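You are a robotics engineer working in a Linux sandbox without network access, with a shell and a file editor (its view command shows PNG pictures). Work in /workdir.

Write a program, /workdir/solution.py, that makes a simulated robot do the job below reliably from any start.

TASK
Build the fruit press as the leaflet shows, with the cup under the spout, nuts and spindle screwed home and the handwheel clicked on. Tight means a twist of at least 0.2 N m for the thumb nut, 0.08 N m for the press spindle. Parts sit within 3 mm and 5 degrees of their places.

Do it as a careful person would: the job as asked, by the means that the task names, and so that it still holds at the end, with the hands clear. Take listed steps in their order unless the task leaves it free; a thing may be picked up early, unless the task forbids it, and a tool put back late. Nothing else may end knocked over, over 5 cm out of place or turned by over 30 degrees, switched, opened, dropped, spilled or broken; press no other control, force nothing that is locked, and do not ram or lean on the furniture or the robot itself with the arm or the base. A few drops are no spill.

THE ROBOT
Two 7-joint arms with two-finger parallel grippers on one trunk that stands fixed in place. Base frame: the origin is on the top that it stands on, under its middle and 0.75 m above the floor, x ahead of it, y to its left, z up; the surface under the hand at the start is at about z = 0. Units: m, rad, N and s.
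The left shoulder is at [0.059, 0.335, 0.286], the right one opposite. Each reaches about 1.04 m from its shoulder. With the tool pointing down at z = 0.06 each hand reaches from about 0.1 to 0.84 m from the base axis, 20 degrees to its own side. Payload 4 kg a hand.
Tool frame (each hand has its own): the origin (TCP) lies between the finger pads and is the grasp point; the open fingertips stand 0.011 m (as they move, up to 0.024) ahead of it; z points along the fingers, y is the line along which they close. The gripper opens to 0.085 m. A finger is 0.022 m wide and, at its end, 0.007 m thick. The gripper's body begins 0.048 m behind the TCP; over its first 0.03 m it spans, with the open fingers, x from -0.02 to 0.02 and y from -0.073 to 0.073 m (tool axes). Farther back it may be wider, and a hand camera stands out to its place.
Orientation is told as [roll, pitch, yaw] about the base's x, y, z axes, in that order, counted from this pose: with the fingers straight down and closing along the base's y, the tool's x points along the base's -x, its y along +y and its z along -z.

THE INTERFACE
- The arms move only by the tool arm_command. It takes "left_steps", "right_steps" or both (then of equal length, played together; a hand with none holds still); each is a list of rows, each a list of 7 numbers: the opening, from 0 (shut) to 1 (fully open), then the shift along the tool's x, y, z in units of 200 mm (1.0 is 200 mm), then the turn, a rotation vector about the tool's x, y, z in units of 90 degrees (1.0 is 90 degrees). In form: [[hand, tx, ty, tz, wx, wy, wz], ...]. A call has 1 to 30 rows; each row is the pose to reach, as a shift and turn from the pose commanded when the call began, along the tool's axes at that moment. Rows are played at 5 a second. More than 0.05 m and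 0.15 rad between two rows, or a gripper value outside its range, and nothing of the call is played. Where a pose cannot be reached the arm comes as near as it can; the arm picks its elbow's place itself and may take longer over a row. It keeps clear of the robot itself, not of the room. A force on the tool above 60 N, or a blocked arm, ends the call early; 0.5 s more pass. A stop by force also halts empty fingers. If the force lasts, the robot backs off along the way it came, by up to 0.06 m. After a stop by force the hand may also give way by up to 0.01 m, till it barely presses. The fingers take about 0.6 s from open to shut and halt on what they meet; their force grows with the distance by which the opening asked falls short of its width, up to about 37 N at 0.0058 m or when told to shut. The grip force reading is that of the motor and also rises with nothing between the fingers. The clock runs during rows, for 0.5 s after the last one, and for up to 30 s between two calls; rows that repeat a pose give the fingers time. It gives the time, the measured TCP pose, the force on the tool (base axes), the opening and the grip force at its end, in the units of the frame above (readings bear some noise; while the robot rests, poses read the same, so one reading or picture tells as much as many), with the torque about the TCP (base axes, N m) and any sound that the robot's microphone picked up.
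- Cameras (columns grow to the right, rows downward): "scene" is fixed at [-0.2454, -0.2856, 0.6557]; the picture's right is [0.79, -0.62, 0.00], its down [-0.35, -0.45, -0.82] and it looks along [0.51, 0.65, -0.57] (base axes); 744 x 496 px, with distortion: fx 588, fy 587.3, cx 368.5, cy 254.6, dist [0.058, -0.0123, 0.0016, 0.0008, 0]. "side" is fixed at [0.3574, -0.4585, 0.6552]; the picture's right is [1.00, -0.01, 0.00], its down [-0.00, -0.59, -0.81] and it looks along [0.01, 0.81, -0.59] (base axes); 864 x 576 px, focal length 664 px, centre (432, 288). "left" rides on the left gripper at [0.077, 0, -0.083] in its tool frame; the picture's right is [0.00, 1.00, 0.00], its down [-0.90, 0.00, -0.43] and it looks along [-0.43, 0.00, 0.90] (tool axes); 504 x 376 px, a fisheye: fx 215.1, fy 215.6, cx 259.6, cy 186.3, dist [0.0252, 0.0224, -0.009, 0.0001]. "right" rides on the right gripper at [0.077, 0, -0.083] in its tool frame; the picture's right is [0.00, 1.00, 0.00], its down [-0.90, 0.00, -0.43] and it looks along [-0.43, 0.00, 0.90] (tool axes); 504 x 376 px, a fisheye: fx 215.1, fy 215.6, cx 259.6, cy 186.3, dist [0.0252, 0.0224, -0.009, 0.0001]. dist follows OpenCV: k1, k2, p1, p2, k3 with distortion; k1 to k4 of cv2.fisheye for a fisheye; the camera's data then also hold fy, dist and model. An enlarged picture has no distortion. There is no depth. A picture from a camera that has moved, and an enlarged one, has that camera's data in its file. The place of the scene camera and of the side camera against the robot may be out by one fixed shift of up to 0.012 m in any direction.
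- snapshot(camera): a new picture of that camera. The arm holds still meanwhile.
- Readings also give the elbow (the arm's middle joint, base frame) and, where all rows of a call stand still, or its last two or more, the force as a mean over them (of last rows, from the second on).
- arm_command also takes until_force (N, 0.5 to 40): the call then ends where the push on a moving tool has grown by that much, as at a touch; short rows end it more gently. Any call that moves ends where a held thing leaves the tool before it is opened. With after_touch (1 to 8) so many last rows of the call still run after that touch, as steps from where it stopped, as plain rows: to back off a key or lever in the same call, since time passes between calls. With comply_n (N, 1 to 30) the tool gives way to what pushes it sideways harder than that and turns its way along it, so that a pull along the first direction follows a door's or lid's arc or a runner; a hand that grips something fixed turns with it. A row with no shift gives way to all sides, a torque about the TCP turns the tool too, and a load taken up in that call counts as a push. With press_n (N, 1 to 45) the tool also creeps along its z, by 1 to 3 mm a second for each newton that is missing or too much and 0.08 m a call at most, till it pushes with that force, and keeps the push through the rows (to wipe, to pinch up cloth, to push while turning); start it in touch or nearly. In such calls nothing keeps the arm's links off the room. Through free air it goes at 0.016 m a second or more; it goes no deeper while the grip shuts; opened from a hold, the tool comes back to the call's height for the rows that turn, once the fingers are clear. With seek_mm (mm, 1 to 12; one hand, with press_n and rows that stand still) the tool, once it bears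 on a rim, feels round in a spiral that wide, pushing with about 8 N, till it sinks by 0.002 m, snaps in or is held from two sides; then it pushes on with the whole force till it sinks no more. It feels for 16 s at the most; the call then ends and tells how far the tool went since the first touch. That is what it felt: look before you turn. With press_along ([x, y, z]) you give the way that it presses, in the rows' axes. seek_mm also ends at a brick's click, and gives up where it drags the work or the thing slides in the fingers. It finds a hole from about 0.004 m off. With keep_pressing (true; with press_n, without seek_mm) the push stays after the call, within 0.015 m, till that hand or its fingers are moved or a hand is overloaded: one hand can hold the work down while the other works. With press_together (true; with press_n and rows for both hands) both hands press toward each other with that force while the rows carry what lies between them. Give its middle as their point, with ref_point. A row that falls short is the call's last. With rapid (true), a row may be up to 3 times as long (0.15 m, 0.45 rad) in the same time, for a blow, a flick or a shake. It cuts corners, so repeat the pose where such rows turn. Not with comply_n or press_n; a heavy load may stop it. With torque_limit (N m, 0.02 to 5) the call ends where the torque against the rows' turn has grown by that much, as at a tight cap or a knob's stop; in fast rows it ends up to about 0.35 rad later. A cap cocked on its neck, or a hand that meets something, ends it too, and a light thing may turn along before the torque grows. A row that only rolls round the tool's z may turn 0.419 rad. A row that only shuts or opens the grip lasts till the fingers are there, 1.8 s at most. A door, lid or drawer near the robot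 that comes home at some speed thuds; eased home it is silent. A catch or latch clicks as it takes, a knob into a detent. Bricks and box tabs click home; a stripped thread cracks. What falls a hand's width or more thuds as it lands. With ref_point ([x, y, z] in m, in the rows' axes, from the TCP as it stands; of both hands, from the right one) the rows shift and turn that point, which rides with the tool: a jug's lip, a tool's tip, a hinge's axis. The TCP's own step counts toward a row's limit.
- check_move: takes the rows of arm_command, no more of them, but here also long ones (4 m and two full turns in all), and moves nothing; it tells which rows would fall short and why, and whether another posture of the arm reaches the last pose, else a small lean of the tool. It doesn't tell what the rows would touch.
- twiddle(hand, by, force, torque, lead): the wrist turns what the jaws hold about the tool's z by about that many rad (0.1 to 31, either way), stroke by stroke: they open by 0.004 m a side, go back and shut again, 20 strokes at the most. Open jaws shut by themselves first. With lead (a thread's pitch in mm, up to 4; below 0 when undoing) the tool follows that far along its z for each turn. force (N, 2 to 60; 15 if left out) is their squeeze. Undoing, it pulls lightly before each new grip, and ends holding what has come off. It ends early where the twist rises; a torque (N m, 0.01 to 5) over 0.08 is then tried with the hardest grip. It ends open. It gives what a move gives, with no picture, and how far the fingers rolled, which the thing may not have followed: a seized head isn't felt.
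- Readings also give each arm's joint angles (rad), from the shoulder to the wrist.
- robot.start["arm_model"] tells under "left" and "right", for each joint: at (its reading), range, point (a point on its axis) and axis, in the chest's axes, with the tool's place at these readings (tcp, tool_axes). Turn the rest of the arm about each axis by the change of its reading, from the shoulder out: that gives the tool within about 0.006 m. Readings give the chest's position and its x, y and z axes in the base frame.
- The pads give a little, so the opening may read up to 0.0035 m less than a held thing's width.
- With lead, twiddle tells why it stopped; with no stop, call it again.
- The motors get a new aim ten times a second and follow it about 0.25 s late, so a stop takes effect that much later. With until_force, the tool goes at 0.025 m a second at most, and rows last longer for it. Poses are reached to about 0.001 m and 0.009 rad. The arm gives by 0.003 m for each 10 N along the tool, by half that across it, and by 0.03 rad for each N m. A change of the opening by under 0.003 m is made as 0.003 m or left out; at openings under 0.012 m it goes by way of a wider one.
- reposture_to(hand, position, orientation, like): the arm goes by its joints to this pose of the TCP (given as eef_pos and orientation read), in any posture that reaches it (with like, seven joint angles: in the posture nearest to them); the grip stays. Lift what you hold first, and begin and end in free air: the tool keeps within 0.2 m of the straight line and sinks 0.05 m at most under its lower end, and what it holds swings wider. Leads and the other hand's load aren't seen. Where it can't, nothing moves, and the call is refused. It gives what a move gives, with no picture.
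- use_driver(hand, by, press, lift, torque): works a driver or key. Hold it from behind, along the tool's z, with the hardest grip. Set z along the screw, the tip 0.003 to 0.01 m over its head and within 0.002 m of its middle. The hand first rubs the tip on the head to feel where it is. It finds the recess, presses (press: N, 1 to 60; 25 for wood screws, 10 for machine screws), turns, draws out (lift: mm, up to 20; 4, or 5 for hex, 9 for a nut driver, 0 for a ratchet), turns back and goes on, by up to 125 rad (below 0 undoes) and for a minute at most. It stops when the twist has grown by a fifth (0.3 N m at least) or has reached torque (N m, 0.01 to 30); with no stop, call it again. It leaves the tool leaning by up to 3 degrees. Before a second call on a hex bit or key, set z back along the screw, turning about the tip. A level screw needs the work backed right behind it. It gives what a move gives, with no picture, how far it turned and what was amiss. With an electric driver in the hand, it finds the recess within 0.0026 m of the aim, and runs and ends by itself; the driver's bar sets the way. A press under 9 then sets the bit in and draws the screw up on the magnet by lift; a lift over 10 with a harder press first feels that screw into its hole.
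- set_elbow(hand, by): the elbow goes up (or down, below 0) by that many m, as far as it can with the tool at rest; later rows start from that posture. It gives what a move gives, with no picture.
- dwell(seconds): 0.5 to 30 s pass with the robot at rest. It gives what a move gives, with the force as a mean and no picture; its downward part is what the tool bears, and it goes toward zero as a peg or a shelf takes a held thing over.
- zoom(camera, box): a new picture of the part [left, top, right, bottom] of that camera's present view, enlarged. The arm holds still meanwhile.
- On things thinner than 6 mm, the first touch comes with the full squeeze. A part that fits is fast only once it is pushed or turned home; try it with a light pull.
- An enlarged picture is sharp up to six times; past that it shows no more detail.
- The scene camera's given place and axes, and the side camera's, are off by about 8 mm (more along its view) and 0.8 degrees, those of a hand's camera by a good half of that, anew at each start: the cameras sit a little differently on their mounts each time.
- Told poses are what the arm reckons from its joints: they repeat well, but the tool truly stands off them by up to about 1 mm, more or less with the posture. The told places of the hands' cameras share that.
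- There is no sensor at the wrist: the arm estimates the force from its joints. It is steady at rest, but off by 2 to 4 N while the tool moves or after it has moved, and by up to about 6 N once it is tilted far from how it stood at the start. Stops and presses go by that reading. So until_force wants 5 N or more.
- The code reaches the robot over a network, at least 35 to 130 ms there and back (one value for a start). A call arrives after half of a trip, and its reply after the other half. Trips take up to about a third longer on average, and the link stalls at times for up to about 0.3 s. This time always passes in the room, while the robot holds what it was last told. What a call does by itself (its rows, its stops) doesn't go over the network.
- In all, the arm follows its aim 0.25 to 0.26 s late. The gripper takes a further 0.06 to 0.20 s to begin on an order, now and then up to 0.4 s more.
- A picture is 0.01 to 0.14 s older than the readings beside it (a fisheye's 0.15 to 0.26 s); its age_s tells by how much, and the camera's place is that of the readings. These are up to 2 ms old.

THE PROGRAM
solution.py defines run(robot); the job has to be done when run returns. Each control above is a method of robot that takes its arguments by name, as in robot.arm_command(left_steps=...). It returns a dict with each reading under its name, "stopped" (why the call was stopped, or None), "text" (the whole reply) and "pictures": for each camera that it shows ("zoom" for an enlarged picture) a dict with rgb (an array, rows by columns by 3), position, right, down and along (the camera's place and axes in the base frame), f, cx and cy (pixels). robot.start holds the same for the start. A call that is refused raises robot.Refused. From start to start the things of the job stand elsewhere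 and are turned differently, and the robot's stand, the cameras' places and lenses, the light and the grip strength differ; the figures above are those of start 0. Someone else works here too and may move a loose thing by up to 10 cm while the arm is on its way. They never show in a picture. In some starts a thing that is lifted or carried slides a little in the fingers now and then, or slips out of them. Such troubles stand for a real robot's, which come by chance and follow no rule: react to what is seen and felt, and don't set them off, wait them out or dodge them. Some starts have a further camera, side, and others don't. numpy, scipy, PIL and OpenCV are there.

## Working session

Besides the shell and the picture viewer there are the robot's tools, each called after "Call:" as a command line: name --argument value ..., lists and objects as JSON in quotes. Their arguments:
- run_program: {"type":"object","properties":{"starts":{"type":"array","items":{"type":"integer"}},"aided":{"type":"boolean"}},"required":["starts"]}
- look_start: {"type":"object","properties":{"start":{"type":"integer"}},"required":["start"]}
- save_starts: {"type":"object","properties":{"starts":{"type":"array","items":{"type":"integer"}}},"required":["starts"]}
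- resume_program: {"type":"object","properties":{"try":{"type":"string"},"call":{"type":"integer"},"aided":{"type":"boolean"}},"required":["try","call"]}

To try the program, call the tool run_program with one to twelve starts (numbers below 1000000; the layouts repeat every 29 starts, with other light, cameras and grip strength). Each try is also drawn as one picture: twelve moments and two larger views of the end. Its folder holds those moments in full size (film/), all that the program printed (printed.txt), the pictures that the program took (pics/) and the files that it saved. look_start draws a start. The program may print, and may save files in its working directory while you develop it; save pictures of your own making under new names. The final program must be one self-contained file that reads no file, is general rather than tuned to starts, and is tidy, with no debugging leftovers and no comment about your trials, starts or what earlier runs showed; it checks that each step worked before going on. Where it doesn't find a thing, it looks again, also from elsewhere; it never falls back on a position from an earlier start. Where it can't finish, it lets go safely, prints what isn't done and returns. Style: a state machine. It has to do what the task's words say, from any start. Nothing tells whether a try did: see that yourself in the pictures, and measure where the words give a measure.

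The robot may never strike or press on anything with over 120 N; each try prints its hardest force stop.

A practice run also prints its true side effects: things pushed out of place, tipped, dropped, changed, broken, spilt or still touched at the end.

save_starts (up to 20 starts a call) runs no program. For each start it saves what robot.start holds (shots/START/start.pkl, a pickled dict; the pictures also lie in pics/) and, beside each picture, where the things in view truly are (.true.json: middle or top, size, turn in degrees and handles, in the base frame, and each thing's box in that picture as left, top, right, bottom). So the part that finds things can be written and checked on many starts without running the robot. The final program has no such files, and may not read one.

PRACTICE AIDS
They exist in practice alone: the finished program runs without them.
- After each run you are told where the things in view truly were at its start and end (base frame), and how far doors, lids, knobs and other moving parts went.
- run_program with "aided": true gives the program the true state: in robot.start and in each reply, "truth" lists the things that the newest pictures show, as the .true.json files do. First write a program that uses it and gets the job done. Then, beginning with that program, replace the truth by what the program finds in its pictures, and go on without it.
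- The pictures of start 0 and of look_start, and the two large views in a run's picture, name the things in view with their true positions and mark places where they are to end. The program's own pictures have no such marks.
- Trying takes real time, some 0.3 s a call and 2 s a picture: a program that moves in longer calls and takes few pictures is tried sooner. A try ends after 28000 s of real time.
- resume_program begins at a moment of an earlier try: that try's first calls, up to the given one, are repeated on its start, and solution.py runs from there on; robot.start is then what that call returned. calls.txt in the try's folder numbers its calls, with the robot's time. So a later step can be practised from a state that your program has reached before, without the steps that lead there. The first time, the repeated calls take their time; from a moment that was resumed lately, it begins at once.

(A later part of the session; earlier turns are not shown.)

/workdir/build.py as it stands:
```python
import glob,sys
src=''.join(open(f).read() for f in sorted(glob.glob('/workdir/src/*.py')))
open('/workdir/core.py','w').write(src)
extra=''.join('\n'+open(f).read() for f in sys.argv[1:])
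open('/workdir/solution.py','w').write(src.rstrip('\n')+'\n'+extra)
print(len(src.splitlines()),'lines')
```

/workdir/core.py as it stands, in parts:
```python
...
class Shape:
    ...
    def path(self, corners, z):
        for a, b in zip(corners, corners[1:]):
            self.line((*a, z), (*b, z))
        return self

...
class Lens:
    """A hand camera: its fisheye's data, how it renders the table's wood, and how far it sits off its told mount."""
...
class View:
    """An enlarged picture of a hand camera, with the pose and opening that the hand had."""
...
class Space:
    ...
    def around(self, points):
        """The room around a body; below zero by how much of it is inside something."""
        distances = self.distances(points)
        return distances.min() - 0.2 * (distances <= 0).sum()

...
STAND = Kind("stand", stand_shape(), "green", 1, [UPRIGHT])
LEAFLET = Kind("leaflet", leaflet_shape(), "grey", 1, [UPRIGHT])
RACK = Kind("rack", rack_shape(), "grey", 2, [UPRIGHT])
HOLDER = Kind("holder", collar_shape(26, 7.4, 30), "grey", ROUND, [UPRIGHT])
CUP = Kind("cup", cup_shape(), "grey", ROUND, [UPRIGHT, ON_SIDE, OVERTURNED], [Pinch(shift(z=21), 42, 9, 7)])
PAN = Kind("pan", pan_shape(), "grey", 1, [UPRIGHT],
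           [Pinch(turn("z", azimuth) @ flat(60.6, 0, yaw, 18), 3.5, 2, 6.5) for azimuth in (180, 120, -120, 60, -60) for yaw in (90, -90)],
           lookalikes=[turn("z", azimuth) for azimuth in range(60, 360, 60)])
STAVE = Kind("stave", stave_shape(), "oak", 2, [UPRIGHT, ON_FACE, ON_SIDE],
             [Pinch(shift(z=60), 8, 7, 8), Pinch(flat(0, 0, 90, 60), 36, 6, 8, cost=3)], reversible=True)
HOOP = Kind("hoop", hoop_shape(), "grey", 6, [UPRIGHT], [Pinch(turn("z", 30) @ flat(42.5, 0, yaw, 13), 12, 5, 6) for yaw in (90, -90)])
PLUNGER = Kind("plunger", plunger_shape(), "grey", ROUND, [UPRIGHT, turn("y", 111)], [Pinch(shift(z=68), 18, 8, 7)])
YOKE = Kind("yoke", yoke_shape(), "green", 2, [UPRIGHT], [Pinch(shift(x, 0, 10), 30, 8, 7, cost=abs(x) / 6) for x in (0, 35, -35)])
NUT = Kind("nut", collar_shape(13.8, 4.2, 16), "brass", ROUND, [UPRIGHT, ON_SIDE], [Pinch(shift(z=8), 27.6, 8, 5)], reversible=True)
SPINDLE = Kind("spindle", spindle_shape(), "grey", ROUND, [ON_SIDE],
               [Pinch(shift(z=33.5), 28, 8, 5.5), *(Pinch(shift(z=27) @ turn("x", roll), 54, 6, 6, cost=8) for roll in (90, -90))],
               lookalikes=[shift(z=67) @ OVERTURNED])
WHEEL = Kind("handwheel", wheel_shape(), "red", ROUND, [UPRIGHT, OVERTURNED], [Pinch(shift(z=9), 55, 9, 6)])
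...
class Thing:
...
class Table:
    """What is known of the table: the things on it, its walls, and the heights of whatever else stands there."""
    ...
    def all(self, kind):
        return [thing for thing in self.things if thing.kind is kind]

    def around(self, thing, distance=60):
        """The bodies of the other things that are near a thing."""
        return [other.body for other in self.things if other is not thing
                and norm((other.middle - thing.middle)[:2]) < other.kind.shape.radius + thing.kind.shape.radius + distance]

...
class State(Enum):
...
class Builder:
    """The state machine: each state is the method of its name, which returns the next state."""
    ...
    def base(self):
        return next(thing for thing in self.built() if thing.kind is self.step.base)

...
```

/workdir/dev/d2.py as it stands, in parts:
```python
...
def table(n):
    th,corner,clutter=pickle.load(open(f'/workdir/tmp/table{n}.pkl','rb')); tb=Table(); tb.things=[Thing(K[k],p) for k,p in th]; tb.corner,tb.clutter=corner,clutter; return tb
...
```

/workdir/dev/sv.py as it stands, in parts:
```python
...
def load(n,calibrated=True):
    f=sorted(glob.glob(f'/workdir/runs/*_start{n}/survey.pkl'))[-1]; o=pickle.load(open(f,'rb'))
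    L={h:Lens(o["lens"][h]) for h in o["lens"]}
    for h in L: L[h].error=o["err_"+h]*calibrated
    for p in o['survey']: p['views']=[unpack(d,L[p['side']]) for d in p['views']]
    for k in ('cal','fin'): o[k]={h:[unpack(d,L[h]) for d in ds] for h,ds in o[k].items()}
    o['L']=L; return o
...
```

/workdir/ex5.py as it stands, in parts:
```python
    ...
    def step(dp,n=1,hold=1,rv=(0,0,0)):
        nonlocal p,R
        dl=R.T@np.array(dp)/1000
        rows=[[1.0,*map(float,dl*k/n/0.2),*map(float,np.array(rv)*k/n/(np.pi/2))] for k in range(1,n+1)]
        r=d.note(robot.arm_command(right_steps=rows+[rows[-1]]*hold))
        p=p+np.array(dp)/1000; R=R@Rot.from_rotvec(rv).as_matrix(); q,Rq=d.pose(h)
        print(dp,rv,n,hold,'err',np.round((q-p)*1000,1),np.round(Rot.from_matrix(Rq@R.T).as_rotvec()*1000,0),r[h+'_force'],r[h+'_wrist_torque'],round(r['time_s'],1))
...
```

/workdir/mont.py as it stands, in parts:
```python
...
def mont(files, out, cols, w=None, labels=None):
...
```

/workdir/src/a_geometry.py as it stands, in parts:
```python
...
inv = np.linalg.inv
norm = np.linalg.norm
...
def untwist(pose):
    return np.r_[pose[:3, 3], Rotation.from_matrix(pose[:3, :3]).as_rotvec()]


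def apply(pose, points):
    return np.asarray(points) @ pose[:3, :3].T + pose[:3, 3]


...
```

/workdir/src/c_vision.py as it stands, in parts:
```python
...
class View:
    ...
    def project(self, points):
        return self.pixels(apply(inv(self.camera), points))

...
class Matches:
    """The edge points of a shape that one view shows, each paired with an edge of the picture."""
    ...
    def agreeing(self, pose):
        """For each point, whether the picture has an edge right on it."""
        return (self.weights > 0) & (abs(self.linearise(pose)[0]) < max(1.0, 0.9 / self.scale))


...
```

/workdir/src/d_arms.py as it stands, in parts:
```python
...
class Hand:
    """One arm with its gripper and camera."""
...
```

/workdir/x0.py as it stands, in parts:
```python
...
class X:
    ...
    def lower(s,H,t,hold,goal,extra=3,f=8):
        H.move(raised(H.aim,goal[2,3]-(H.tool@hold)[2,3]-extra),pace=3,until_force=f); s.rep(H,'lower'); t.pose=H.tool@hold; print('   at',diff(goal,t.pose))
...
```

View /workdir/start0/pics/000_side.png

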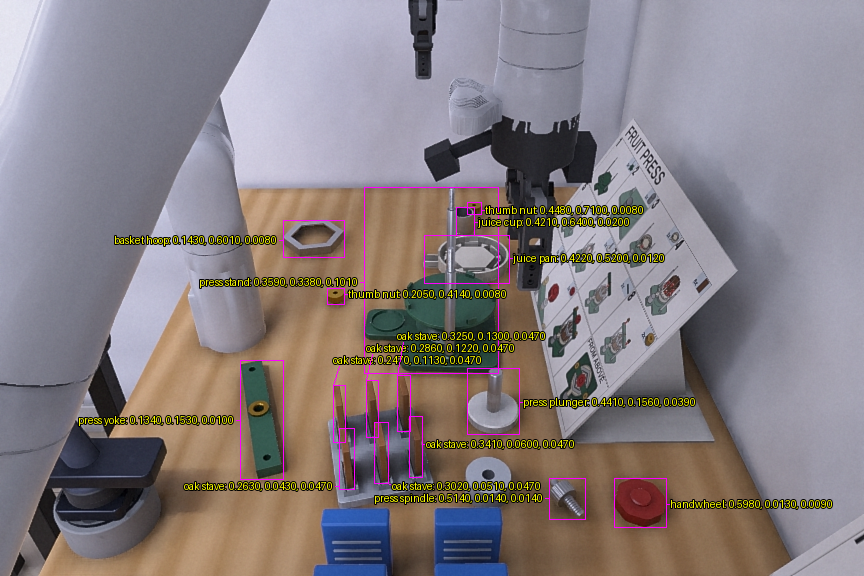

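```bash
cd /workdir && cat > x2.py <<'EOF'


# ---- development logging (not part of the final program)
import pickle, time, os, sys, traceback
np.set_printoptions(precision=1, suppress=True, linewidth=220)
LOG = dict(n=0, views=[], t=0.0, b=None, truth=None, calls=0, lines=[])
def say(*a):
    LOG['lines'].append(f"[{LOG['t']:.0f} c{LOG['calls']} cpu{time.process_time():.0f}] " + ' '.join(str(x) for x in a))
    with open('log.txt', 'a') as f: f.write(LOG['lines'][-1] + '\n')
def show(T): return np.r_[T[:3, 3], np.degrees(Rotation.from_matrix(T[:3, :3]).as_euler('xyz'))]
def diff(A, B):
    d = untwist(inv(A) @ B); return np.r_[d[:3], np.degrees(d[3:])]
def pack(v): return dict(tool=v.tool, gap=v.gap, focal=v.focal, middle=v.middle, side=v.side, png=cv2.imencode('.jpg', v.rgb, [1, 96, cv2.IMWRITE_JPEG_SAMPLING_FACTOR, cv2.IMWRITE_JPEG_SAMPLING_FACTOR_444])[1])
def draw(v, items, others=(), reach=1):
    im = np.ascontiguousarray(v.rgb[..., ::-1]).copy()
    for shape, pose in items:
        m = Matches(v, shape, pose, reach, [*others, v.gripper]); ok = m.agreeing(pose)
        for u, k in zip(v.project(apply(pose, m.points)), ok): cv2.circle(im, tuple(int(a) for a in np.round(u * 16)), 14, (0, 255, 0) if k else (255, 0, 255), -1, cv2.LINE_AA, 4)
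    return im
def snapshot_state(b):
    return dict(things=[(t.kind.name, t.pose) for t in b.table.things], corner=b.table.corner, err={s: h.lens.error.copy() for s, h in b.hands.items()},
                joints={s: h.joints for s, h in b.hands.items()}, t=LOG['t'], calls=LOG['calls'])
class Spy:
    def __init__(s, robot): s.r = robot; s.start = robot.start; s.Refused = robot.Refused
    def __getattr__(s, name):
        def call(**k):
            LOG['calls'] += 1
            try: r = getattr(s.r, name)(**k)
            except s.r.Refused as e: say('  REFUSED', name, str(e)[:200]); raise
            LOG['t'] = r.get('time_s', LOG['t'])
            if r.get('stopped') or r.get('heard'): say('  stop', name, (r.get('stopped') or '')[:90], 'heard', r.get('heard'))
            return r
        return call
_zoom = Hand.zoom
def zoom(s, box):
    v = _zoom(s, box); v.side = s.side; v.n = LOG['n'] = LOG['n'] + 1; LOG['last'] = v
    with open('views.pkl', 'ab') as f: pickle.dump(dict(pack(v), n=v.n, state=snapshot_state(LOG['b'])), f)
    return v
Hand.zoom = zoom
_measure = Builder.measure
def measure(s, thing, *a, **k):
    before = thing.pose; LOG['merits'] = []; r = _measure(s, thing, *a, **k); v = LOG['last']
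    say(f'  v{v.n} measure', thing.kind.name, 'OK' if r else 'FAIL', np.round(LOG['merits'], 2).tolist(), 'd', diff(before, thing.pose), '->', show(thing.pose))
    cv2.imwrite(f'v{v.n:03d}.jpg', draw(v, [thing.body], s.table.around(thing)))
    return r
Builder.measure = measure
_judge = Table.judge
def judge(s, *a, **k):
    m = _judge(s, *a, **k); LOG.setdefault('merits', []).append(m); return m
Table.judge = judge
_fit = fit
def fit(*a, **k):
    r = _fit(*a, **k); LOG['share'] = r[1]; return r
_base = Builder.measure_base
def measure_base(s, *a, **k):
    before = s.base().pose; r = _base(s, *a, **k); v = LOG['last']
    say(f'  v{v.n} base', s.base().kind.name, 'OK' if r else 'FAIL', '%.2f' % LOG['share'], 'd', diff(before, s.base().pose), '->', show(s.base().pose))
    cv2.imwrite(f'v{v.n:03d}.jpg', draw(v, [s.base().body], s.table.around(s.base())))
    return r
Builder.measure_base = measure_base
_adopt = Table.adopt
def adopt(s, matches):
    r = _adopt(s, matches); m = sorted(matches, key=lambda m: -m[0])
    say('  adopt', r, *((m[0][1].kind.name, '%.2f' % m[0][0], show(m[0][1].pose), 'next', ['%.2f' % k for k, t in m if norm(t.middle - m[0][1].middle) > 15][:2]) if m else ()))
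    return r
Table.adopt = adopt
def wrap_state(name):
    f = getattr(Builder, name)
    def g(s):
        say(name.upper(), s.step.name if s.step else '', s.hand.side)
        try: r = f(s)
        except Exception as e: say('  EXC', type(e).__name__, e); raise
        if name == 'choose' and r is State.APPROACH:
            t = s.transfer; lean = lambda P: round(np.degrees(np.arccos(min(1, -(P @ t.grip)[2, 2]))))
            say('  plan', s.step.name, t.side, 'cost %.1f' % t.cost, 'w', t.pinch.width, 'lean', lean(t.source), lean(t.goal), 'RELAY' if s.place is None else '', show(t.source), show(t.goal))
        if name == 'calibrate': say('  lens', *[h.lens.error * [1, 1, 1, 1e3, 1e3, 1e3] for h in s.hands.values()], show(s.table.all(STAND)[0].pose), s.table.corner)
        if name in ('take_stock', 'search'): pickle.dump(dict(snapshot_state(s), clutter=s.table.clutter.astype(np.uint16), lens={k: h.lens.data for k, h in s.hands.items()}), open(f'table{LOG["n"]}.pkl', 'wb'))
        return r
    setattr(Builder, name, g)
for _s in State: wrap_state(_s.name.lower())
def run(robot):
    b = LOG['b'] = Builder(Spy(robot))
    try: b.run()
    except Exception: say(traceback.format_exc()); print(traceback.format_exc()[-600:])
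    say('END', *[f'\n    {t.kind.name} {show(t.pose)}' for t in b.table.things])
EOF
python3 build.py x2.py && python3 -c "import solution"
```

```text
1674 lines
```

Call:
run_program --starts '[34,0,9]'

```text
start 34: the program ran to its end; ended at 1114 s after 773 calls; force stops 0; side effects: none; picture: runs/026_start34/film.png
truly, at the start (base frame, m): press stand middle [0.407, 0.072, 0.101], turned -87.0 degrees; juice cup middle [0.194, 0.294, 0.02], turned -131.0 degrees; juice pan middle [0.447, 0.364, 0.012], turned 140.0 degrees; oak stave middle [0.262, -0.158, 0.047], turned -95.0 degrees; oak stave middle [0.256, -0.23, 0.047], turned -95.0 degrees; oak stave middle [0.302, -0.162, 0.047], turned -95.0 degrees; oak stave middle [0.296, -0.233, 0.047], turned -95.0 degrees; oak stave middle [0.342, -0.165, 0.047], turned -95.0 degrees; oak stave middle [0.336, -0.237, 0.047], turned -95.0 degrees; basket hoop middle [0.158, 0.15, 0.008], turned -81.0 degrees; press plunger middle [0.447, -0.131, 0.039], turned -91.0 degrees; press yoke middle [0.154, -0.106, 0.01], turned -109.0 degrees; thumb nut middle [0.164, 0.04, 0.008], turned -141.0 degrees; thumb nut middle [0.269, 0.036, 0.008], turned 114.0 degrees; press spindle middle [0.493, -0.244, 0.014], turned -35.0 degrees; handwheel middle [0.56, -0.362, 0.009], turned 116.0 degrees
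truly, at the end (base frame, m): press stand middle [0.407, 0.072, 0.101], turned -87.0 degrees; juice cup middle [0.34, 0.068, 0.033], turned 166.0 degrees; juice pan middle [0.424, 0.073, 0.072], turned -87.0 degrees; oak stave middle [0.439, 0.033, 0.099], turned -177.0 degrees; oak stave middle [0.256, -0.23, 0.047], turned -95.0 degrees; oak stave middle [0.302, -0.162, 0.047], turned -95.0 degrees; oak stave middle [0.296, -0.233, 0.047], turned -95.0 degrees; oak stave middle [0.342, -0.165, 0.047], turned -95.0 degrees; oak stave middle [0.336, -0.237, 0.047], turned -95.0 degrees; basket hoop middle [0.158, 0.15, 0.008], turned -81.0 degrees; press plunger middle [0.447, -0.131, 0.039], turned -91.0 degrees; press yoke middle [0.154, -0.106, 0.01], turned -109.0 degrees; thumb nut middle [0.164, 0.04, 0.008], turned -141.0 degrees; thumb nut middle [0.269, 0.036, 0.008], turned 114.0 degrees; press spindle middle [0.493, -0.244, 0.014], turned -35.0 degrees; handwheel middle [0.56, -0.362, 0.009], turned 116.0 degrees
cup: in place
pan: in place
looking for the stave
looking for the stave
looking for the stave
looking for the stave
looking for the stave
looking for the stave
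looking for the stave
looking for the stave
looking for the stave
looking for the stave
looking for the stave
Not done: stave 1, stave 2, stave 3, stave 4, stave 5, stave 6, hoop, plunger, yoke, thumb nut 1, thumb nut 2, spindle, handwheel

start 0: the program ran to its end; ended at 1202 s after 832 calls; force stops 0; side effects: none; picture: runs/026_start0/film.png
truly, at the start (base frame, m): press stand middle [0.359, 0.338, 0.101], turned -92.0 degrees; juice cup middle [0.421, 0.64, 0.02], turned 78.0 degrees; juice pan middle [0.422, 0.52, 0.012], turned -90.0 degrees; oak stave middle [0.247, 0.113, 0.047], turned -78.0 degrees; oak stave middle [0.263, 0.043, 0.047], turned -78.0 degrees; oak stave middle [0.286, 0.122, 0.047], turned -78.0 degrees; oak stave middle [0.302, 0.051, 0.047], turned -78.0 degrees; oak stave middle [0.325, 0.13, 0.047], turned -78.0 degrees; oak stave middle [0.341, 0.06, 0.047], turned -78.0 degrees; basket hoop middle [0.143, 0.601, 0.008], turned 161.0 degrees; press plunger middle [0.441, 0.156, 0.039], turned -93.0 degrees; press yoke middle [0.134, 0.153, 0.01], turned 108.0 degrees; thumb nut middle [0.448, 0.71, 0.008], turned -26.0 degrees; thumb nut middle [0.205, 0.414, 0.008], turned -140.0 degrees; press spindle middle [0.514, 0.014, 0.014], turned -62.0 degrees; handwheel middle [0.598, 0.013, 0.009], turned -113.0 degrees
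truly, at the end (base frame, m): press stand middle [0.359, 0.338, 0.101], turned -92.0 degrees; juice cup middle [0.293, 0.341, 0.033], turned -27.0 degrees; juice pan middle [0.377, 0.337, 0.072], turned -92.0 degrees; oak stave middle [0.388, 0.296, 0.099], turned 178.0 degrees; oak stave middle [0.254, 0.061, 0.019], turned -83.0 degrees; oak stave middle [0.309, 0.116, 0.047], turned -75.0 degrees; oak stave middle [0.336, 0.049, 0.048], turned -75.0 degrees; oak stave middle [0.347, 0.127, 0.047], turned -75.0 degrees; oak stave middle [0.368, 0.057, 0.047], turned -75.0 degrees; basket hoop middle [0.143, 0.601, 0.008], turned 161.0 degrees; press plunger middle [0.441, 0.156, 0.039], turned -93.0 degrees; press yoke middle [0.134, 0.153, 0.01], turned 108.0 degrees; thumb nut middle [0.448, 0.71, 0.008], turned -26.0 degrees; thumb nut middle [0.205, 0.414, 0.008], turned -140.0 degrees; press spindle middle [0.514, 0.014, 0.014], turned -62.0 degrees; handwheel middle [0.598, 0.013, 0.009], turned -113.0 degrees
carry: the part slipped out of the fingers
looking for the cup
cup: in place
pan: in place
looking for the stave
looking for the stave
looking for the stave
looking for the stave
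looking for the stave
seat: the hand touched something on its way
looking for the stave
looking for the stave
looking for the stave
looking for the stave
looking for the stave
looking for the stave
Not done: stave 1, stave 2, stave 3, stave 4, stave 5, stave 6, hoop, plunger, yoke, thumb nut 1, thumb nut 2, spindle, handwheel

start 9: the program ran to its end; ended at 1246 s after 786 calls; force stops 0; side effects: fp stave1 is still touched; picture: runs/026_start9/film.png
truly, at the start (base frame, m): press stand middle [0.353, -0.045, 0.101], turned -80.0 degrees; juice cup middle [0.352, 0.388, 0.02], turned -101.0 degrees; juice pan middle [0.326, 0.186, 0.012], turned -89.0 degrees; oak stave middle [0.154, -0.23, 0.047], turned -78.0 degrees; oak stave middle [0.168, -0.3, 0.047], turned -78.0 degrees; oak stave middle [0.193, -0.221, 0.047], turned -78.0 degrees; oak stave middle [0.207, -0.292, 0.047], turned -78.0 degrees; oak stave middle [0.232, -0.213, 0.047], turned -78.0 degrees; oak stave middle [0.247, -0.284, 0.047], turned -78.0 degrees; basket hoop middle [0.083, 0.176, 0.008], turned -127.0 degrees; press plunger middle [0.38, -0.21, 0.039], turned -90.0 degrees; press yoke middle [0.178, -0.019, 0.01], turned -84.0 degrees; thumb nut middle [0.166, 0.285, 0.008], turned -127.0 degrees; thumb nut middle [0.104, 0.061, 0.008], turned -172.0 degrees; press spindle middle [0.414, -0.325, 0.014], turned -107.0 degrees; handwheel middle [0.593, -0.298, 0.009], turned 134.0 degrees
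truly, at the end (base frame, m): press stand middle [0.353, -0.045, 0.101], turned -80.0 degrees; juice cup middle [0.289, -0.057, 0.033], turned -52.0 degrees; juice pan middle [0.371, -0.041, 0.072], turned -79.0 degrees; oak stave middle [0.391, -0.077, 0.099], turned -169.0 degrees; oak stave middle [0.132, -0.305, 0.041], turned -69.0 degrees; oak stave middle [0.199, -0.218, 0.047], turned -79.0 degrees; oak stave middle [0.207, -0.29, 0.047], turned -79.0 degrees; oak stave middle [0.232, -0.212, 0.047], turned -79.0 degrees; oak stave middle [0.246, -0.283, 0.047], turned -79.0 degrees; basket hoop middle [0.083, 0.176, 0.008], turned -127.0 degrees; press plunger middle [0.38, -0.21, 0.039], turned -90.0 degrees; press yoke middle [0.178, -0.019, 0.01], turned -84.0 degrees; thumb nut middle [0.166, 0.285, 0.008], turned -127.0 degrees; thumb nut middle [0.104, 0.061, 0.008], turned -172.0 degrees; press spindle middle [0.414, -0.325, 0.014], turned -107.0 degrees; handwheel middle [0.593, -0.298, 0.009], turned 134.0 degrees
cup: in place
pan: in place
looking for the stave
looking for the stave
search: it found no way there; nothing moved
looking for the stave
looking for the stave
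looking for the stave
looking for the stave
looking for the stave
looking for the stave
looking for the stave
looking for the stave
looking for the stave
seat: the hand touched something on its way
Not done: stave 1, stave 2, stave 3, stave 4, stave 5, stave 6, hoop, plunger, yoke, thumb nut 1, thumb nut 2, spindle, handwheel
```

```bash
cd /workdir && head -150 runs/026_start34/log.txt | cut -c1-230; du -sh runs/026_start34
```

```text
[0 c0 cpu1] SURVEY  left
[46 c44 cpu12]   adopt True stand 0.85 [ 435.5   79.3   -1.3   -0.3    0.  -176.4] next ['0.60', '0.46']
[46 c44 cpu15]   adopt True leaflet 0.75 [533.2  23.    0.    0.    0.    0.3] next ['0.55', '0.48']
[46 c44 cpu18]   adopt True leaflet 0.55 [ 530.2 -667.7   -0.     0.    -0.    -0.1] next ['0.38', '0.29']
[46 c44 cpu21] CALIBRATE  right
[131 c79 cpu28]   lens [ 2.3  0.3 -3.2  3.   2.1  6.1] [-1.5  1.6 -5.8  4.8 11.5  3.1] [ 437.2   73.8   -1.    -0.     0.  -176.8] [730.  517.5]
[131 c79 cpu28] TAKE_STOCK  left
[131 c79 cpu30]   adopt True leaflet 0.86 [536.3  19.2  -0.6   0.    0.1   0.1] next ['0.65', '0.50']
[131 c79 cpu33]   adopt True leaflet 0.65 [ 537.8 -680.7   -0.4    0.     0.     0.2] next ['0.46', '0.36']
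[131 c79 cpu38]   adopt True pan 0.96 [439.2 354.7  -0.3  -0.    0.   49.8] next ['0.89', '0.85']
[131 c79 cpu41]   adopt True rack 0.65 [ 298.7 -199.6    0.5   -0.    -0.1   85.1] next ['0.37', '0.31']
[131 c79 cpu44]   adopt True yoke 0.84 [ 155.8 -107.5   -0.4   -0.     0.    70.5] next ['0.58', '0.55']
[131 c79 cpu46]   adopt True hoop 0.88 [158.1 150.5  -0.1  -0.   -0.    8.7] next ['0.35', '0.34']
[131 c79 cpu47]   adopt True plunger 0.89 [ 447.2 -131.3   -0.    -0.    -0.     3.8] next ['0.43', '0.38']
[131 c79 cpu47]   adopt True holder 0.98 [ 425.9 -265.8    0.     0.     0.     2.8] next ['0.32']
[131 c79 cpu48]   adopt True cup 0.90 [194.1 293.8  -0.   -0.    0.    7.4] next ['0.45', '0.45']
[131 c79 cpu49]   adopt True handwheel 0.92 [ 559.6 -362.3   -0.     0.    -0.    -2.3] next []
[131 c79 cpu49]   adopt True nut 0.88 [269.4  35.8  -0.    0.   -0.    1.7] next ['0.86', '0.85']
[131 c79 cpu50]   adopt True nut 0.86 [164.3  39.7  -0.   -0.   -0.    0. ] next ['0.44', '0.39']
[131 c79 cpu54]   adopt True spindle 0.78 [ 514.9 -260.4   14.  -178.7   90.   -35. ] next ['0.51', '0.49']
[131 c79 cpu57] CHOOSE  left
[131 c79 cpu58]   plan cup right cost 0.2 w 42 lean 0 0  [194.1 293.8  -0.   -0.   -0.  -97.6] [ 341.3   68.4   13.    -0.     0.  -161.8]
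[131 c79 cpu58] APPROACH cup left
[174 c84 cpu58]   v48 measure cup OK [0.86] d [ 0.2 -0.8  0.2 -0.  -0.   0. ] -> [193.2 293.8   0.2  -0.   -0.  -97.6]
[174 c84 cpu58] GRIP cup right
[184 c90 cpu59]   v49 measure cup OK [0.84] d [-0.1  0.1 -0.2  0.  -0.   0. ] -> [193.3 293.8  -0.1  -0.   -0.  -97.6]
[195 c98 cpu59] CARRY cup right
[195 c99 cpu59]   v50 measure cup OK [0.81] d [ 0.2 -0.2  0.2  0.  -0.2 -0. ] -> [193.2 293.1  34.1   0.1  -0.2 -97.6]
[200 c101 cpu59] SEAT cup right
[200 c102 cpu59]   v51 base stand OK 0.88 d [-0.  -0.5 -0.3 -0.   0.   0.2] -> [ 437.2   74.4   -1.2   -0.     0.  -176.5]
[200 c103 cpu60]   v52 measure cup OK [0.95] d [-0.1  0.1  0.1  0.1  0.1  0. ] -> [ 341.1   68.2   52.7   -0.1    0.1 -161.7]
[207 c109 cpu60]   v53 base stand OK 0.80 d [ 0.4  0.3  0.1  0.   0.  -0. ] -> [ 436.8   74.    -1.1   -0.     0.  -176.5]
[207 c110 cpu60]   v54 measure cup OK [0.97] d [-0.1  0.   0.1  0.   0.1 -0. ] -> [ 341.2   68.6   22.3   -0.1    0.5 -161.8]
[215 c116 cpu60]   stop arm_command stopped in row 7 (right hand): the force on the tool changed by as much as was asked; the  heard None
[215 c116 cpu60] CHECK cup right
[218 c119 cpu60]   v55 measure cup OK [0.97] d [-0.2  0.1 -0.2  0.3 -0.   0. ] -> [ 340.4   68.3   13.6    0.    -0.  -161.3]
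[218 c119 cpu60] CHOOSE cup right
[218 c119 cpu60] CHOOSE cup right
[218 c119 cpu61]   plan pan left cost 0.9 w 3.5 lean 0 0  [439.2 354.7  -0.3  -0.    0.   49.8] [ 436.8   74.    58.9   -0.     0.  -176.5]
[218 c119 cpu61] APPROACH pan right
[232 c126 cpu62]   v56 measure pan OK [0.98, 0.9, 0.97, 0.94, 0.87, 0.86] d [-0.4  0.6 -0.4  0.   0.   0.1] -> [438.4 354.8  -0.7  -0.    0.   49.9]
[232 c126 cpu62] GRIP pan left
[240 c131 cpu63]   v57 measure pan OK [0.97] d [ 0.1 -0.  -0.   0.   0.  -0. ] -> [438.5 354.8  -0.7  -0.    0.1  49.9]
[246 c134 cpu63] CARRY pan left
[246 c135 cpu63]   v58 measure pan OK [0.85] d [-0.8  0.3 -0.8  0.   0.3  0.3] -> [437.8 353.9  32.7   0.1   0.6  50.2]
[260 c139 cpu63] SEAT pan left
[260 c140 cpu63]   v59 base stand OK 0.94 d [-0.8 -0.2  0.9 -0.1  0.  -0.2] -> [ 437.5   74.3   -0.2   -0.1    0.  -176.7]
[260 c141 cpu64]   v60 measure pan OK [0.85] d [-0.3 -0.1 -0.4  0.1  0.6 -0. ] -> [ 437.4   74.5  102.7   -0.1    0.6 -176.5]
[267 c147 cpu64]   v61 base stand OK 0.94 d [ 0.1 -0.1  0.5 -0.1  0.   0. ] -> [ 437.4   74.4    0.3   -0.2    0.1 -176.7]
[267 c148 cpu64]   v62 measure pan OK [0.82] d [-0.1  0.1  0.2 -0.1  0.   0.1] -> [ 437.5   75.    73.5   -0.5    0.3 -177. ]
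[276 c154 cpu64] CHECK pan left
[279 c157 cpu64]   v63 measure pan OK [0.99] d [ 2.   0.5  0.1  0.1 -0.2 -0.1] -> [ 436.5   74.    59.2   -0.     0.  -177. ]
[279 c157 cpu64] CHOOSE pan left
[279 c157 cpu64] CHOOSE pan left
[279 c157 cpu65]   plan stave 1 right cost 3.5 w 36 lean 0 0  [ 341.7 -167.2   12.6   -0.    -0.1   85.1] [ 438.5   34.6   63.1   -0.     0.  -177. ]
[279 c157 cpu65] APPROACH stave 1 left
[295 c163 cpu65]   v64 measure stave FAIL [0.0] d [ 0. -0.  0.  0.  0. -0.] -> [ 341.7 -167.2   12.6   -0.    -0.1   85.1]
[295 c163 cpu65] SEARCH stave 1 right
[312 c169 cpu68]   adopt False stave 0.23 [ 356.3 -155.9   17.9   18.    90.   -73.1] next ['0.14', '0.11']
[351 c211 cpu77]   adopt False stave 0.17 [ 241.8 -171.3   18.   -86.3   90.  -173.5] next ['0.16', '0.15']
[351 c211 cpu77] CHOOSE stave 1 right
[351 c211 cpu78]   plan stave 1 right cost 3.5 w 36 lean 0 0  [ 301.8 -163.7   12.6   -0.    -0.1   85.1] [ 438.5   34.6   63.1   -0.     0.  -177. ]
[351 c211 cpu78] APPROACH stave 1 right
[366 c215 cpu79]   v98 measure stave FAIL [0.0] d [ 0.  0.  0.  0.  0. -0.] -> [ 301.8 -163.7   12.6   -0.    -0.1   85.1]
[366 c215 cpu79] SEARCH stave 1 right
[383 c221 cpu82]   adopt False stave 0.41 [ 354.5 -170.2    0.1    0.     0.    74.9] next ['0.30', '0.20']
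[421 c263 cpu91]   adopt False stave 0.28 [ 293.7  -98.7   18.   -47.6   90.  -143.2] next ['0.23', '0.18']
[421 c263 cpu91] CHOOSE stave 1 right
[421 c263 cpu91]   plan stave 1 left cost 3.6 w 36 lean 0 0  [ 262.  -160.3   12.5   -0.    -0.1   85.1] [438.5  34.6  63.1   0.   -0.    3. ]
[421 c263 cpu91] APPROACH stave 1 right
[439 c269 cpu92]   v132 measure stave OK [0.92] d [ 1.6  0.1 -0.4 -0.5  1.   0.1] -> [ 262.  -158.6   12.1   -0.5    1.    85.2]
[439 c269 cpu92] GRIP stave 1 left
[446 c275 cpu93]   v133 measure stave OK [0.91] d [ 0.6  0.7 -1.   0.6 -0.8 -0.4] -> [ 261.4 -158.    11.1    0.     0.2   84.7]
[457 c283 cpu93] CARRY stave 1 left
[457 c284 cpu93]   v134 measure stave OK [0.97] d [-0.3  0.6 -1.6  0.   0.1  0.6] -> [ 261.2 -157.8   44.2    0.     0.4   85.3]
[466 c286 cpu93] SEAT stave 1 left
[466 c287 cpu93]   v135 base pan OK 0.97 d [-0.2 -0.  -0.1  0.  -0.  -0.1] -> [ 436.7   74.    59.1   -0.     0.  -177.1]
[466 c288 cpu93]   v136 measure stave OK [0.81] d [ 0.1 -0.   0.1  0.2 -0.2 -0.2] -> [438.9  34.4 115.5   0.3  -0.2   3. ]
[470 c291 cpu94]   v137 base pan OK 0.98 d [ 0.4 -0.4  0.1  0.  -0.  -0. ] -> [ 436.3   74.4   59.2   -0.     0.  -177.1]
[470 c292 cpu94]   v138 measure stave FAIL [0.0] d [ 0.  0.  0. -0. -0. -0.] -> [438.6  34.6  85.1  -0.1  -0.2   2.9]
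[473 c293 cpu94] CHECK stave 1 left
[476 c296 cpu94]   v139 measure stave FAIL [0.0] d [ 0. -0.  0. -0. -0.  0.] -> [438.8  34.1  61.5  -0.1  -0.1   3. ]
[476 c296 cpu94] SEARCH stave 1 left
[495 c303 cpu96]   adopt False stave 0.24 [454.3 -28.7  18.4 -46.6  90.  137.1] next ['0.22', '0.22']
[528 c343 cpu106]   adopt True stave 0.62 [ 301.  -173.7   18.   -84.3   90.    -1.5] next ['0.15', '0.15']
[528 c343 cpu106] CHOOSE stave 1 right
[528 c343 cpu107]   plan stave 1 left cost 12.2 w 8 lean 30 60  [ 301.  -173.7   18.   -84.3   90.    -1.5] [438.3  34.9  63.2   0.   -0.    2.9]
[528 c343 cpu107] APPROACH stave 1 right
[549 c350 cpu108]   v173 measure stave FAIL [0.0] d [ 0.  0.  0. -0. -0. -0.] -> [ 301.  -173.7   18.   -84.3   90.    -1.5]
[549 c350 cpu108] SEARCH stave 1 left
[568 c357 cpu110]   adopt False stave 0.45 [ 352.1 -218.4   18.    91.8   90.   176. ] next ['0.44', '0.27']
[602 c398 cpu120]   adopt False stave 0.47 [ 344.7 -168.6   18.    99.    90.  -179.2] next ['0.33', '0.22']
[602 c398 cpu120] CHOOSE stave 1 right
[602 c398 cpu120]   plan stave 1 right cost 3.4 w 36 lean 0 0  [ 335.5 -238.9   12.5   -0.    -0.1   85.1] [ 438.3   34.9   63.2   -0.     0.  -177.1]
[602 c398 cpu120] APPROACH stave 1 right
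[616 c402 cpu121]   v207 measure stave FAIL [0.0] d [-0. -0.  0.  0.  0. -0.] -> [ 335.5 -238.9   12.5   -0.    -0.1   85.1]
[616 c402 cpu121] SEARCH stave 1 right
[637 c410 cpu124]   adopt False stave 0.27 [ 289.7 -134.2   -0.     0.    -0.   175. ] next ['0.26', '0.23']
[675 c452 cpu134]   adopt True stave 0.67 [ 309.7 -102.1   18.    90.9   90.    -6.2] next ['0.51', '0.23']
[675 c452 cpu134] CHOOSE stave 1 right
[675 c452 cpu135]   plan stave 1 left cost 12.2 w 8 lean 30 60  [ 301.  -171.6   18.   -89.1   90.    -6.2] [438.3  34.9  63.2   0.   -0.    2.9]
[675 c452 cpu135] APPROACH stave 1 right
[694 c458 cpu136]   v241 measure stave FAIL [0.0] d [ 0. -0.  0. -0.  0.  0.] -> [ 301.  -171.6   18.   -89.1   90.    -6.2]
[694 c458 cpu136] SEARCH stave 1 left
[713 c465 cpu138]   adopt False stave 0.46 [ 359.  -148.7   17.9  -70.    90.  -165.8] next ['0.44', '0.40']
[746 c505 cpu148]   adopt True stave 0.62 [ 301.6 -169.3   18.   -89.    90.    -6.2] next ['0.48', '0.47']
[746 c505 cpu148] CHOOSE stave 1 right
[746 c505 cpu148]   plan stave 1 left cost 12.2 w 8 lean 30 60  [ 301.6 -169.3   18.   -89.    90.    -6.2] [438.3  34.9  63.2   0.   -0.    2.9]
[746 c505 cpu148] APPROACH stave 1 right
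[765 c511 cpu149]   v275 measure stave FAIL [0.0] d [ 0. -0.  0. -0. -0.  0.] -> [ 301.6 -169.3   18.   -89.    90.    -6.2]
[765 c511 cpu149] SEARCH stave 1 left
[784 c518 cpu153]   adopt False stave 0.45 [ 356.7 -166.7    0.1    0.     0.    89.7] next ['0.44', '0.38']
[818 c559 cpu162]   adopt True stave 0.61 [ 301.6 -169.    18.   -90.6   90.    -7.6] next ['0.59', '0.28']
[818 c559 cpu162] CHOOSE stave 1 right
[818 c559 cpu162]   plan stave 1 left cost 12.2 w 8 lean 30 60  [ 301.6 -169.    18.   -90.6   90.    -7.6] [438.3  34.9  63.2   0.   -0.    2.9]
[818 c559 cpu162] APPROACH stave 1 right
[836 c565 cpu163]   v309 measure stave FAIL [0.0] d [-0.  0.  0. -0.  0. -0.] -> [ 301.6 -169.    18.   -90.6   90.    -7.6]
[836 c565 cpu163] SEARCH stave 1 left
[855 c572 cpu166]   adopt False stave 0.47 [ 356.7 -167.    -0.1    0.     0.    88.8] next ['0.43', '0.41']
[890 c613 cpu176]   adopt True stave 0.56 [ 305.1 -138.7   -0.    -0.    -0.    83.2] next ['0.46', '0.28']
[890 c613 cpu176] CHOOSE stave 1 right
[890 c613 cpu176]   plan stave 1 right cost 3.5 w 36 lean 0 0  [ 305.1 -138.7   -0.    -0.    -0.    83.2] [ 438.3   34.9   63.2   -0.     0.  -177.1]
[890 c613 cpu176] APPROACH stave 1 right
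[906 c617 cpu177]   v343 measure stave FAIL [0.0] d [ 0. -0.  0. -0. -0.  0.] -> [ 305.1 -138.7   -0.    -0.    -0.    83.2]
[906 c617 cpu177] SEARCH stave 1 right
[923 c623 cpu181]   adopt False stave 0.40 [ 356.  -172.     0.1    0.     0.    77.4] next ['0.27', '0.27']
[961 c665 cpu190]   adopt True stave 0.67 [ 300.6 -172.8   18.   -88.3   90.    -5.4] next ['0.57', '0.21']
[961 c665 cpu190] CHOOSE stave 1 right
[961 c665 cpu191]   plan stave 1 left cost 12.2 w 8 lean 30 60  [ 300.6 -172.8   18.   -88.3   90.    -5.4] [438.3  34.9  63.2   0.   -0.    2.9]
[961 c665 cpu191] APPROACH stave 1 right
[979 c671 cpu192]   v377 measure stave FAIL [0.0] d [ 0.  0.  0.  0.  0. -0.] -> [ 300.6 -172.8   18.   -88.3   90.    -5.4]
[979 c671 cpu192] SEARCH stave 1 left
[998 c678 cpu195]   adopt False stave 0.45 [ 356.7 -165.8   -0.1    0.     0.    88.9] next ['0.41', '0.38']
[1032 c718 cpu204]   adopt True stave 0.55 [ 302.1 -166.9   18.   -91.8   90.    -8.9] next ['0.21', '0.20']
[1032 c718 cpu204] CHOOSE stave 1 right
[1032 c718 cpu205]   plan stave 1 left cost 12.2 w 8 lean 30 60  [ 302.1 -166.9   18.   -91.8   90.    -8.9] [438.3  34.9  63.2   0.   -0.    2.9]
[1032 c718 cpu205] APPROACH stave 1 right
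[1051 c724 cpu206]   v411 measure stave FAIL [0.0] d [ 0.  0. -0. -0.  0. -0.] -> [ 302.1 -166.9   18.   -91.8   90.    -8.9]
[1051 c724 cpu206] SEARCH stave 1 left
[1070 c731 cpu209]   adopt False stave 0.45 [ 357.3 -166.7   -0.1    0.     0.    91.5] next ['0.41', '0.39']
[1103 c771 cpu218]   adopt True stave 0.67 [ 304.4 -142.5   -0.    -0.    -0.    83.4] next ['0.61', '0.61']
[1103 c771 cpu218] CHOOSE stave 1 right
[1103 c771 cpu218] FINISH stave 1 right
[1114 c773 cpu218] END 
    stand [ 437.2   74.7    0.3   -0.2    0.1 -176.8] 
    leaflet [536.3  19.2  -0.6   0.    0.1   0.1] 
    leaflet [ 537.8 -680.7   -0.4    0.     0.     0.2] 
    pan [ 436.3   74.4   59.2   -0.     0.  -177.1] 
    rack [ 298.7 -199.6    0.5   -0.    -0.1   85.1] 
    stave [ 295.6 -235.4   12.5   -0.    -0.1   85.1] 
209M	runs/026_start34
```

```bash
cd /workdir && cat mont.py; cat > dev/rv.py <<'EOF'
"""helpers for looking at logged runs"""
import sys,pickle,glob,os; sys.path.insert(0,'/workdir'); sys.path.insert(0,'/workdir/dev')
from core import *
from mont import mont
np.set_printoptions(precision=2,suppress=True,linewidth=200)
K={k.name:k for k in (STAND,LEAFLET,RACK,HOLDER,CUP,PAN,STAVE,HOOP,PLUNGER,YOKE,NUT,SPINDLE,WHEEL)}
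def folder(r): return r if os.path.isdir(r) else sorted(glob.glob(f'/workdir/runs/*{r}'))[-1]
def show(T): return np.r_[T[:3,3],np.degrees(Rotation.from_matrix(T[:3,:3]).as_euler('xyz'))]
class Run:
    def __init__(s,r):
        s.dir=folder(r); s.raw={}
        with open(s.dir+'/views.pkl','rb') as f:
            while True:
                try: d=pickle.load(f); s.raw[d['n']]=d
                except EOFError: break
        s.tables={int(os.path.basename(f)[5:-4]):pickle.load(open(f,'rb')) for f in glob.glob(s.dir+'/table*.pkl')}
        t=s.tables[min(s.tables)]; s.L={h:Lens(t['lens'][h]) for h in t['lens']}
        for h in s.L: s.L[h].error=t['err'][h]
    def view(s,n):
        d=s.raw[n]; v=View.__new__(View); v.tool,v.gap,v.focal,v.middle,v.lens=d['tool'],d['gap'],d['focal'],d['middle'],s.L[d['side']]; v.rgb=cv2.imdecode(d['png'],1); v.side=d['side']; return v
    def table(s,n=None):
        t=s.tables[max([k for k in s.tables if n is None or k<=n] or [min(s.tables)])] if n else s.tables[min(s.tables)]
        st=s.raw[n]['state'] if n else t; tb=Table(); tb.things=[Thing(K[k],p) for k,p in st['things']]; tb.corner=t['corner']; tb.clutter=t['clutter'].astype(np.float32); return tb
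PAL=np.uint8([(120,170,210),(30,80,150),(160,160,160),(40,140,40),(0,0,220),(0,220,220),(220,60,0)])
def tintpic(v): return PAL[v.tints]
def bgr(v): return np.ascontiguousarray(v.rgb[...,::-1])
def draw(v,items,others=(),reach=1):
    im=bgr(v).copy()
    for shape,pose in items:
        oth=[o for o in [*others,*items,v.gripper] if o[1] is not pose]
        m=Matches(v,shape,pose,reach,oth); ok=m.agreeing(pose)
        for u,k in zip(v.project(apply(pose,m.points)),ok): cv2.circle(im,tuple(int(a) for a in np.round(u*16)),14,(0,255,0) if k else (255,0,255),-1,cv2.LINE_AA,4)
    return im
if __name__=='__main__':
    # rv.py RUN n n n ... : logged overlays (or raw views); prefix t for tints
    R=Run(sys.argv[1]); ims=[]
    for a in sys.argv[2:]:
        n=int(a.lstrip('tr')); f=f'{R.dir}/v{n:03d}.jpg'
        ims.append(tintpic(R.view(n)) if a[0]=='t' else cv2.imread(f) if os.path.exists(f) and a[0]!='r' else bgr(R.view(n)))
    mont(ims,'/workdir/tmp/m.png',min(len(ims),3 if len(ims)<10 else 4),None if len(ims)<10 else 378,sys.argv[2:])
EOF
python3 dev/rv.py 026_start34 64 t64 98 138 139 t139
```

```text
import sys, cv2, numpy as np
def mont(files, out, cols, w=None, labels=None):
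    ims=[cv2.imread(f) if isinstance(f,str) else f for f in files]
    if w: ims=[cv2.resize(i,(w,int(round(i.shape[0]*w/i.shape[1]))),interpolation=cv2.INTER_AREA if i.shape[1]>w else cv2.INTER_CUBIC) for i in ims]
    H=max(i.shape[0] for i in ims); W=max(i.shape[1] for i in ims)
    rows=(len(ims)+cols-1)//cols
    M=np.zeros((rows*H,cols*W,3),np.uint8)
    for k,i in enumerate(ims):
        r,c=divmod(k,cols); M[r*H:r*H+i.shape[0],c*W:c*W+i.shape[1]]=i
        if labels: cv2.putText(M,str(labels[k]),(c*W+3,r*H+16),0,0.5,(0,255,255),1)
    cv2.imwrite(out,M)
if __name__=='__main__':
    mont(sys.argv[4:],sys.argv[1],int(sys.argv[2]),int(sys.argv[3]) or None,[f.split('/')[-1][:-4] for f in sys.argv[4:]])
```

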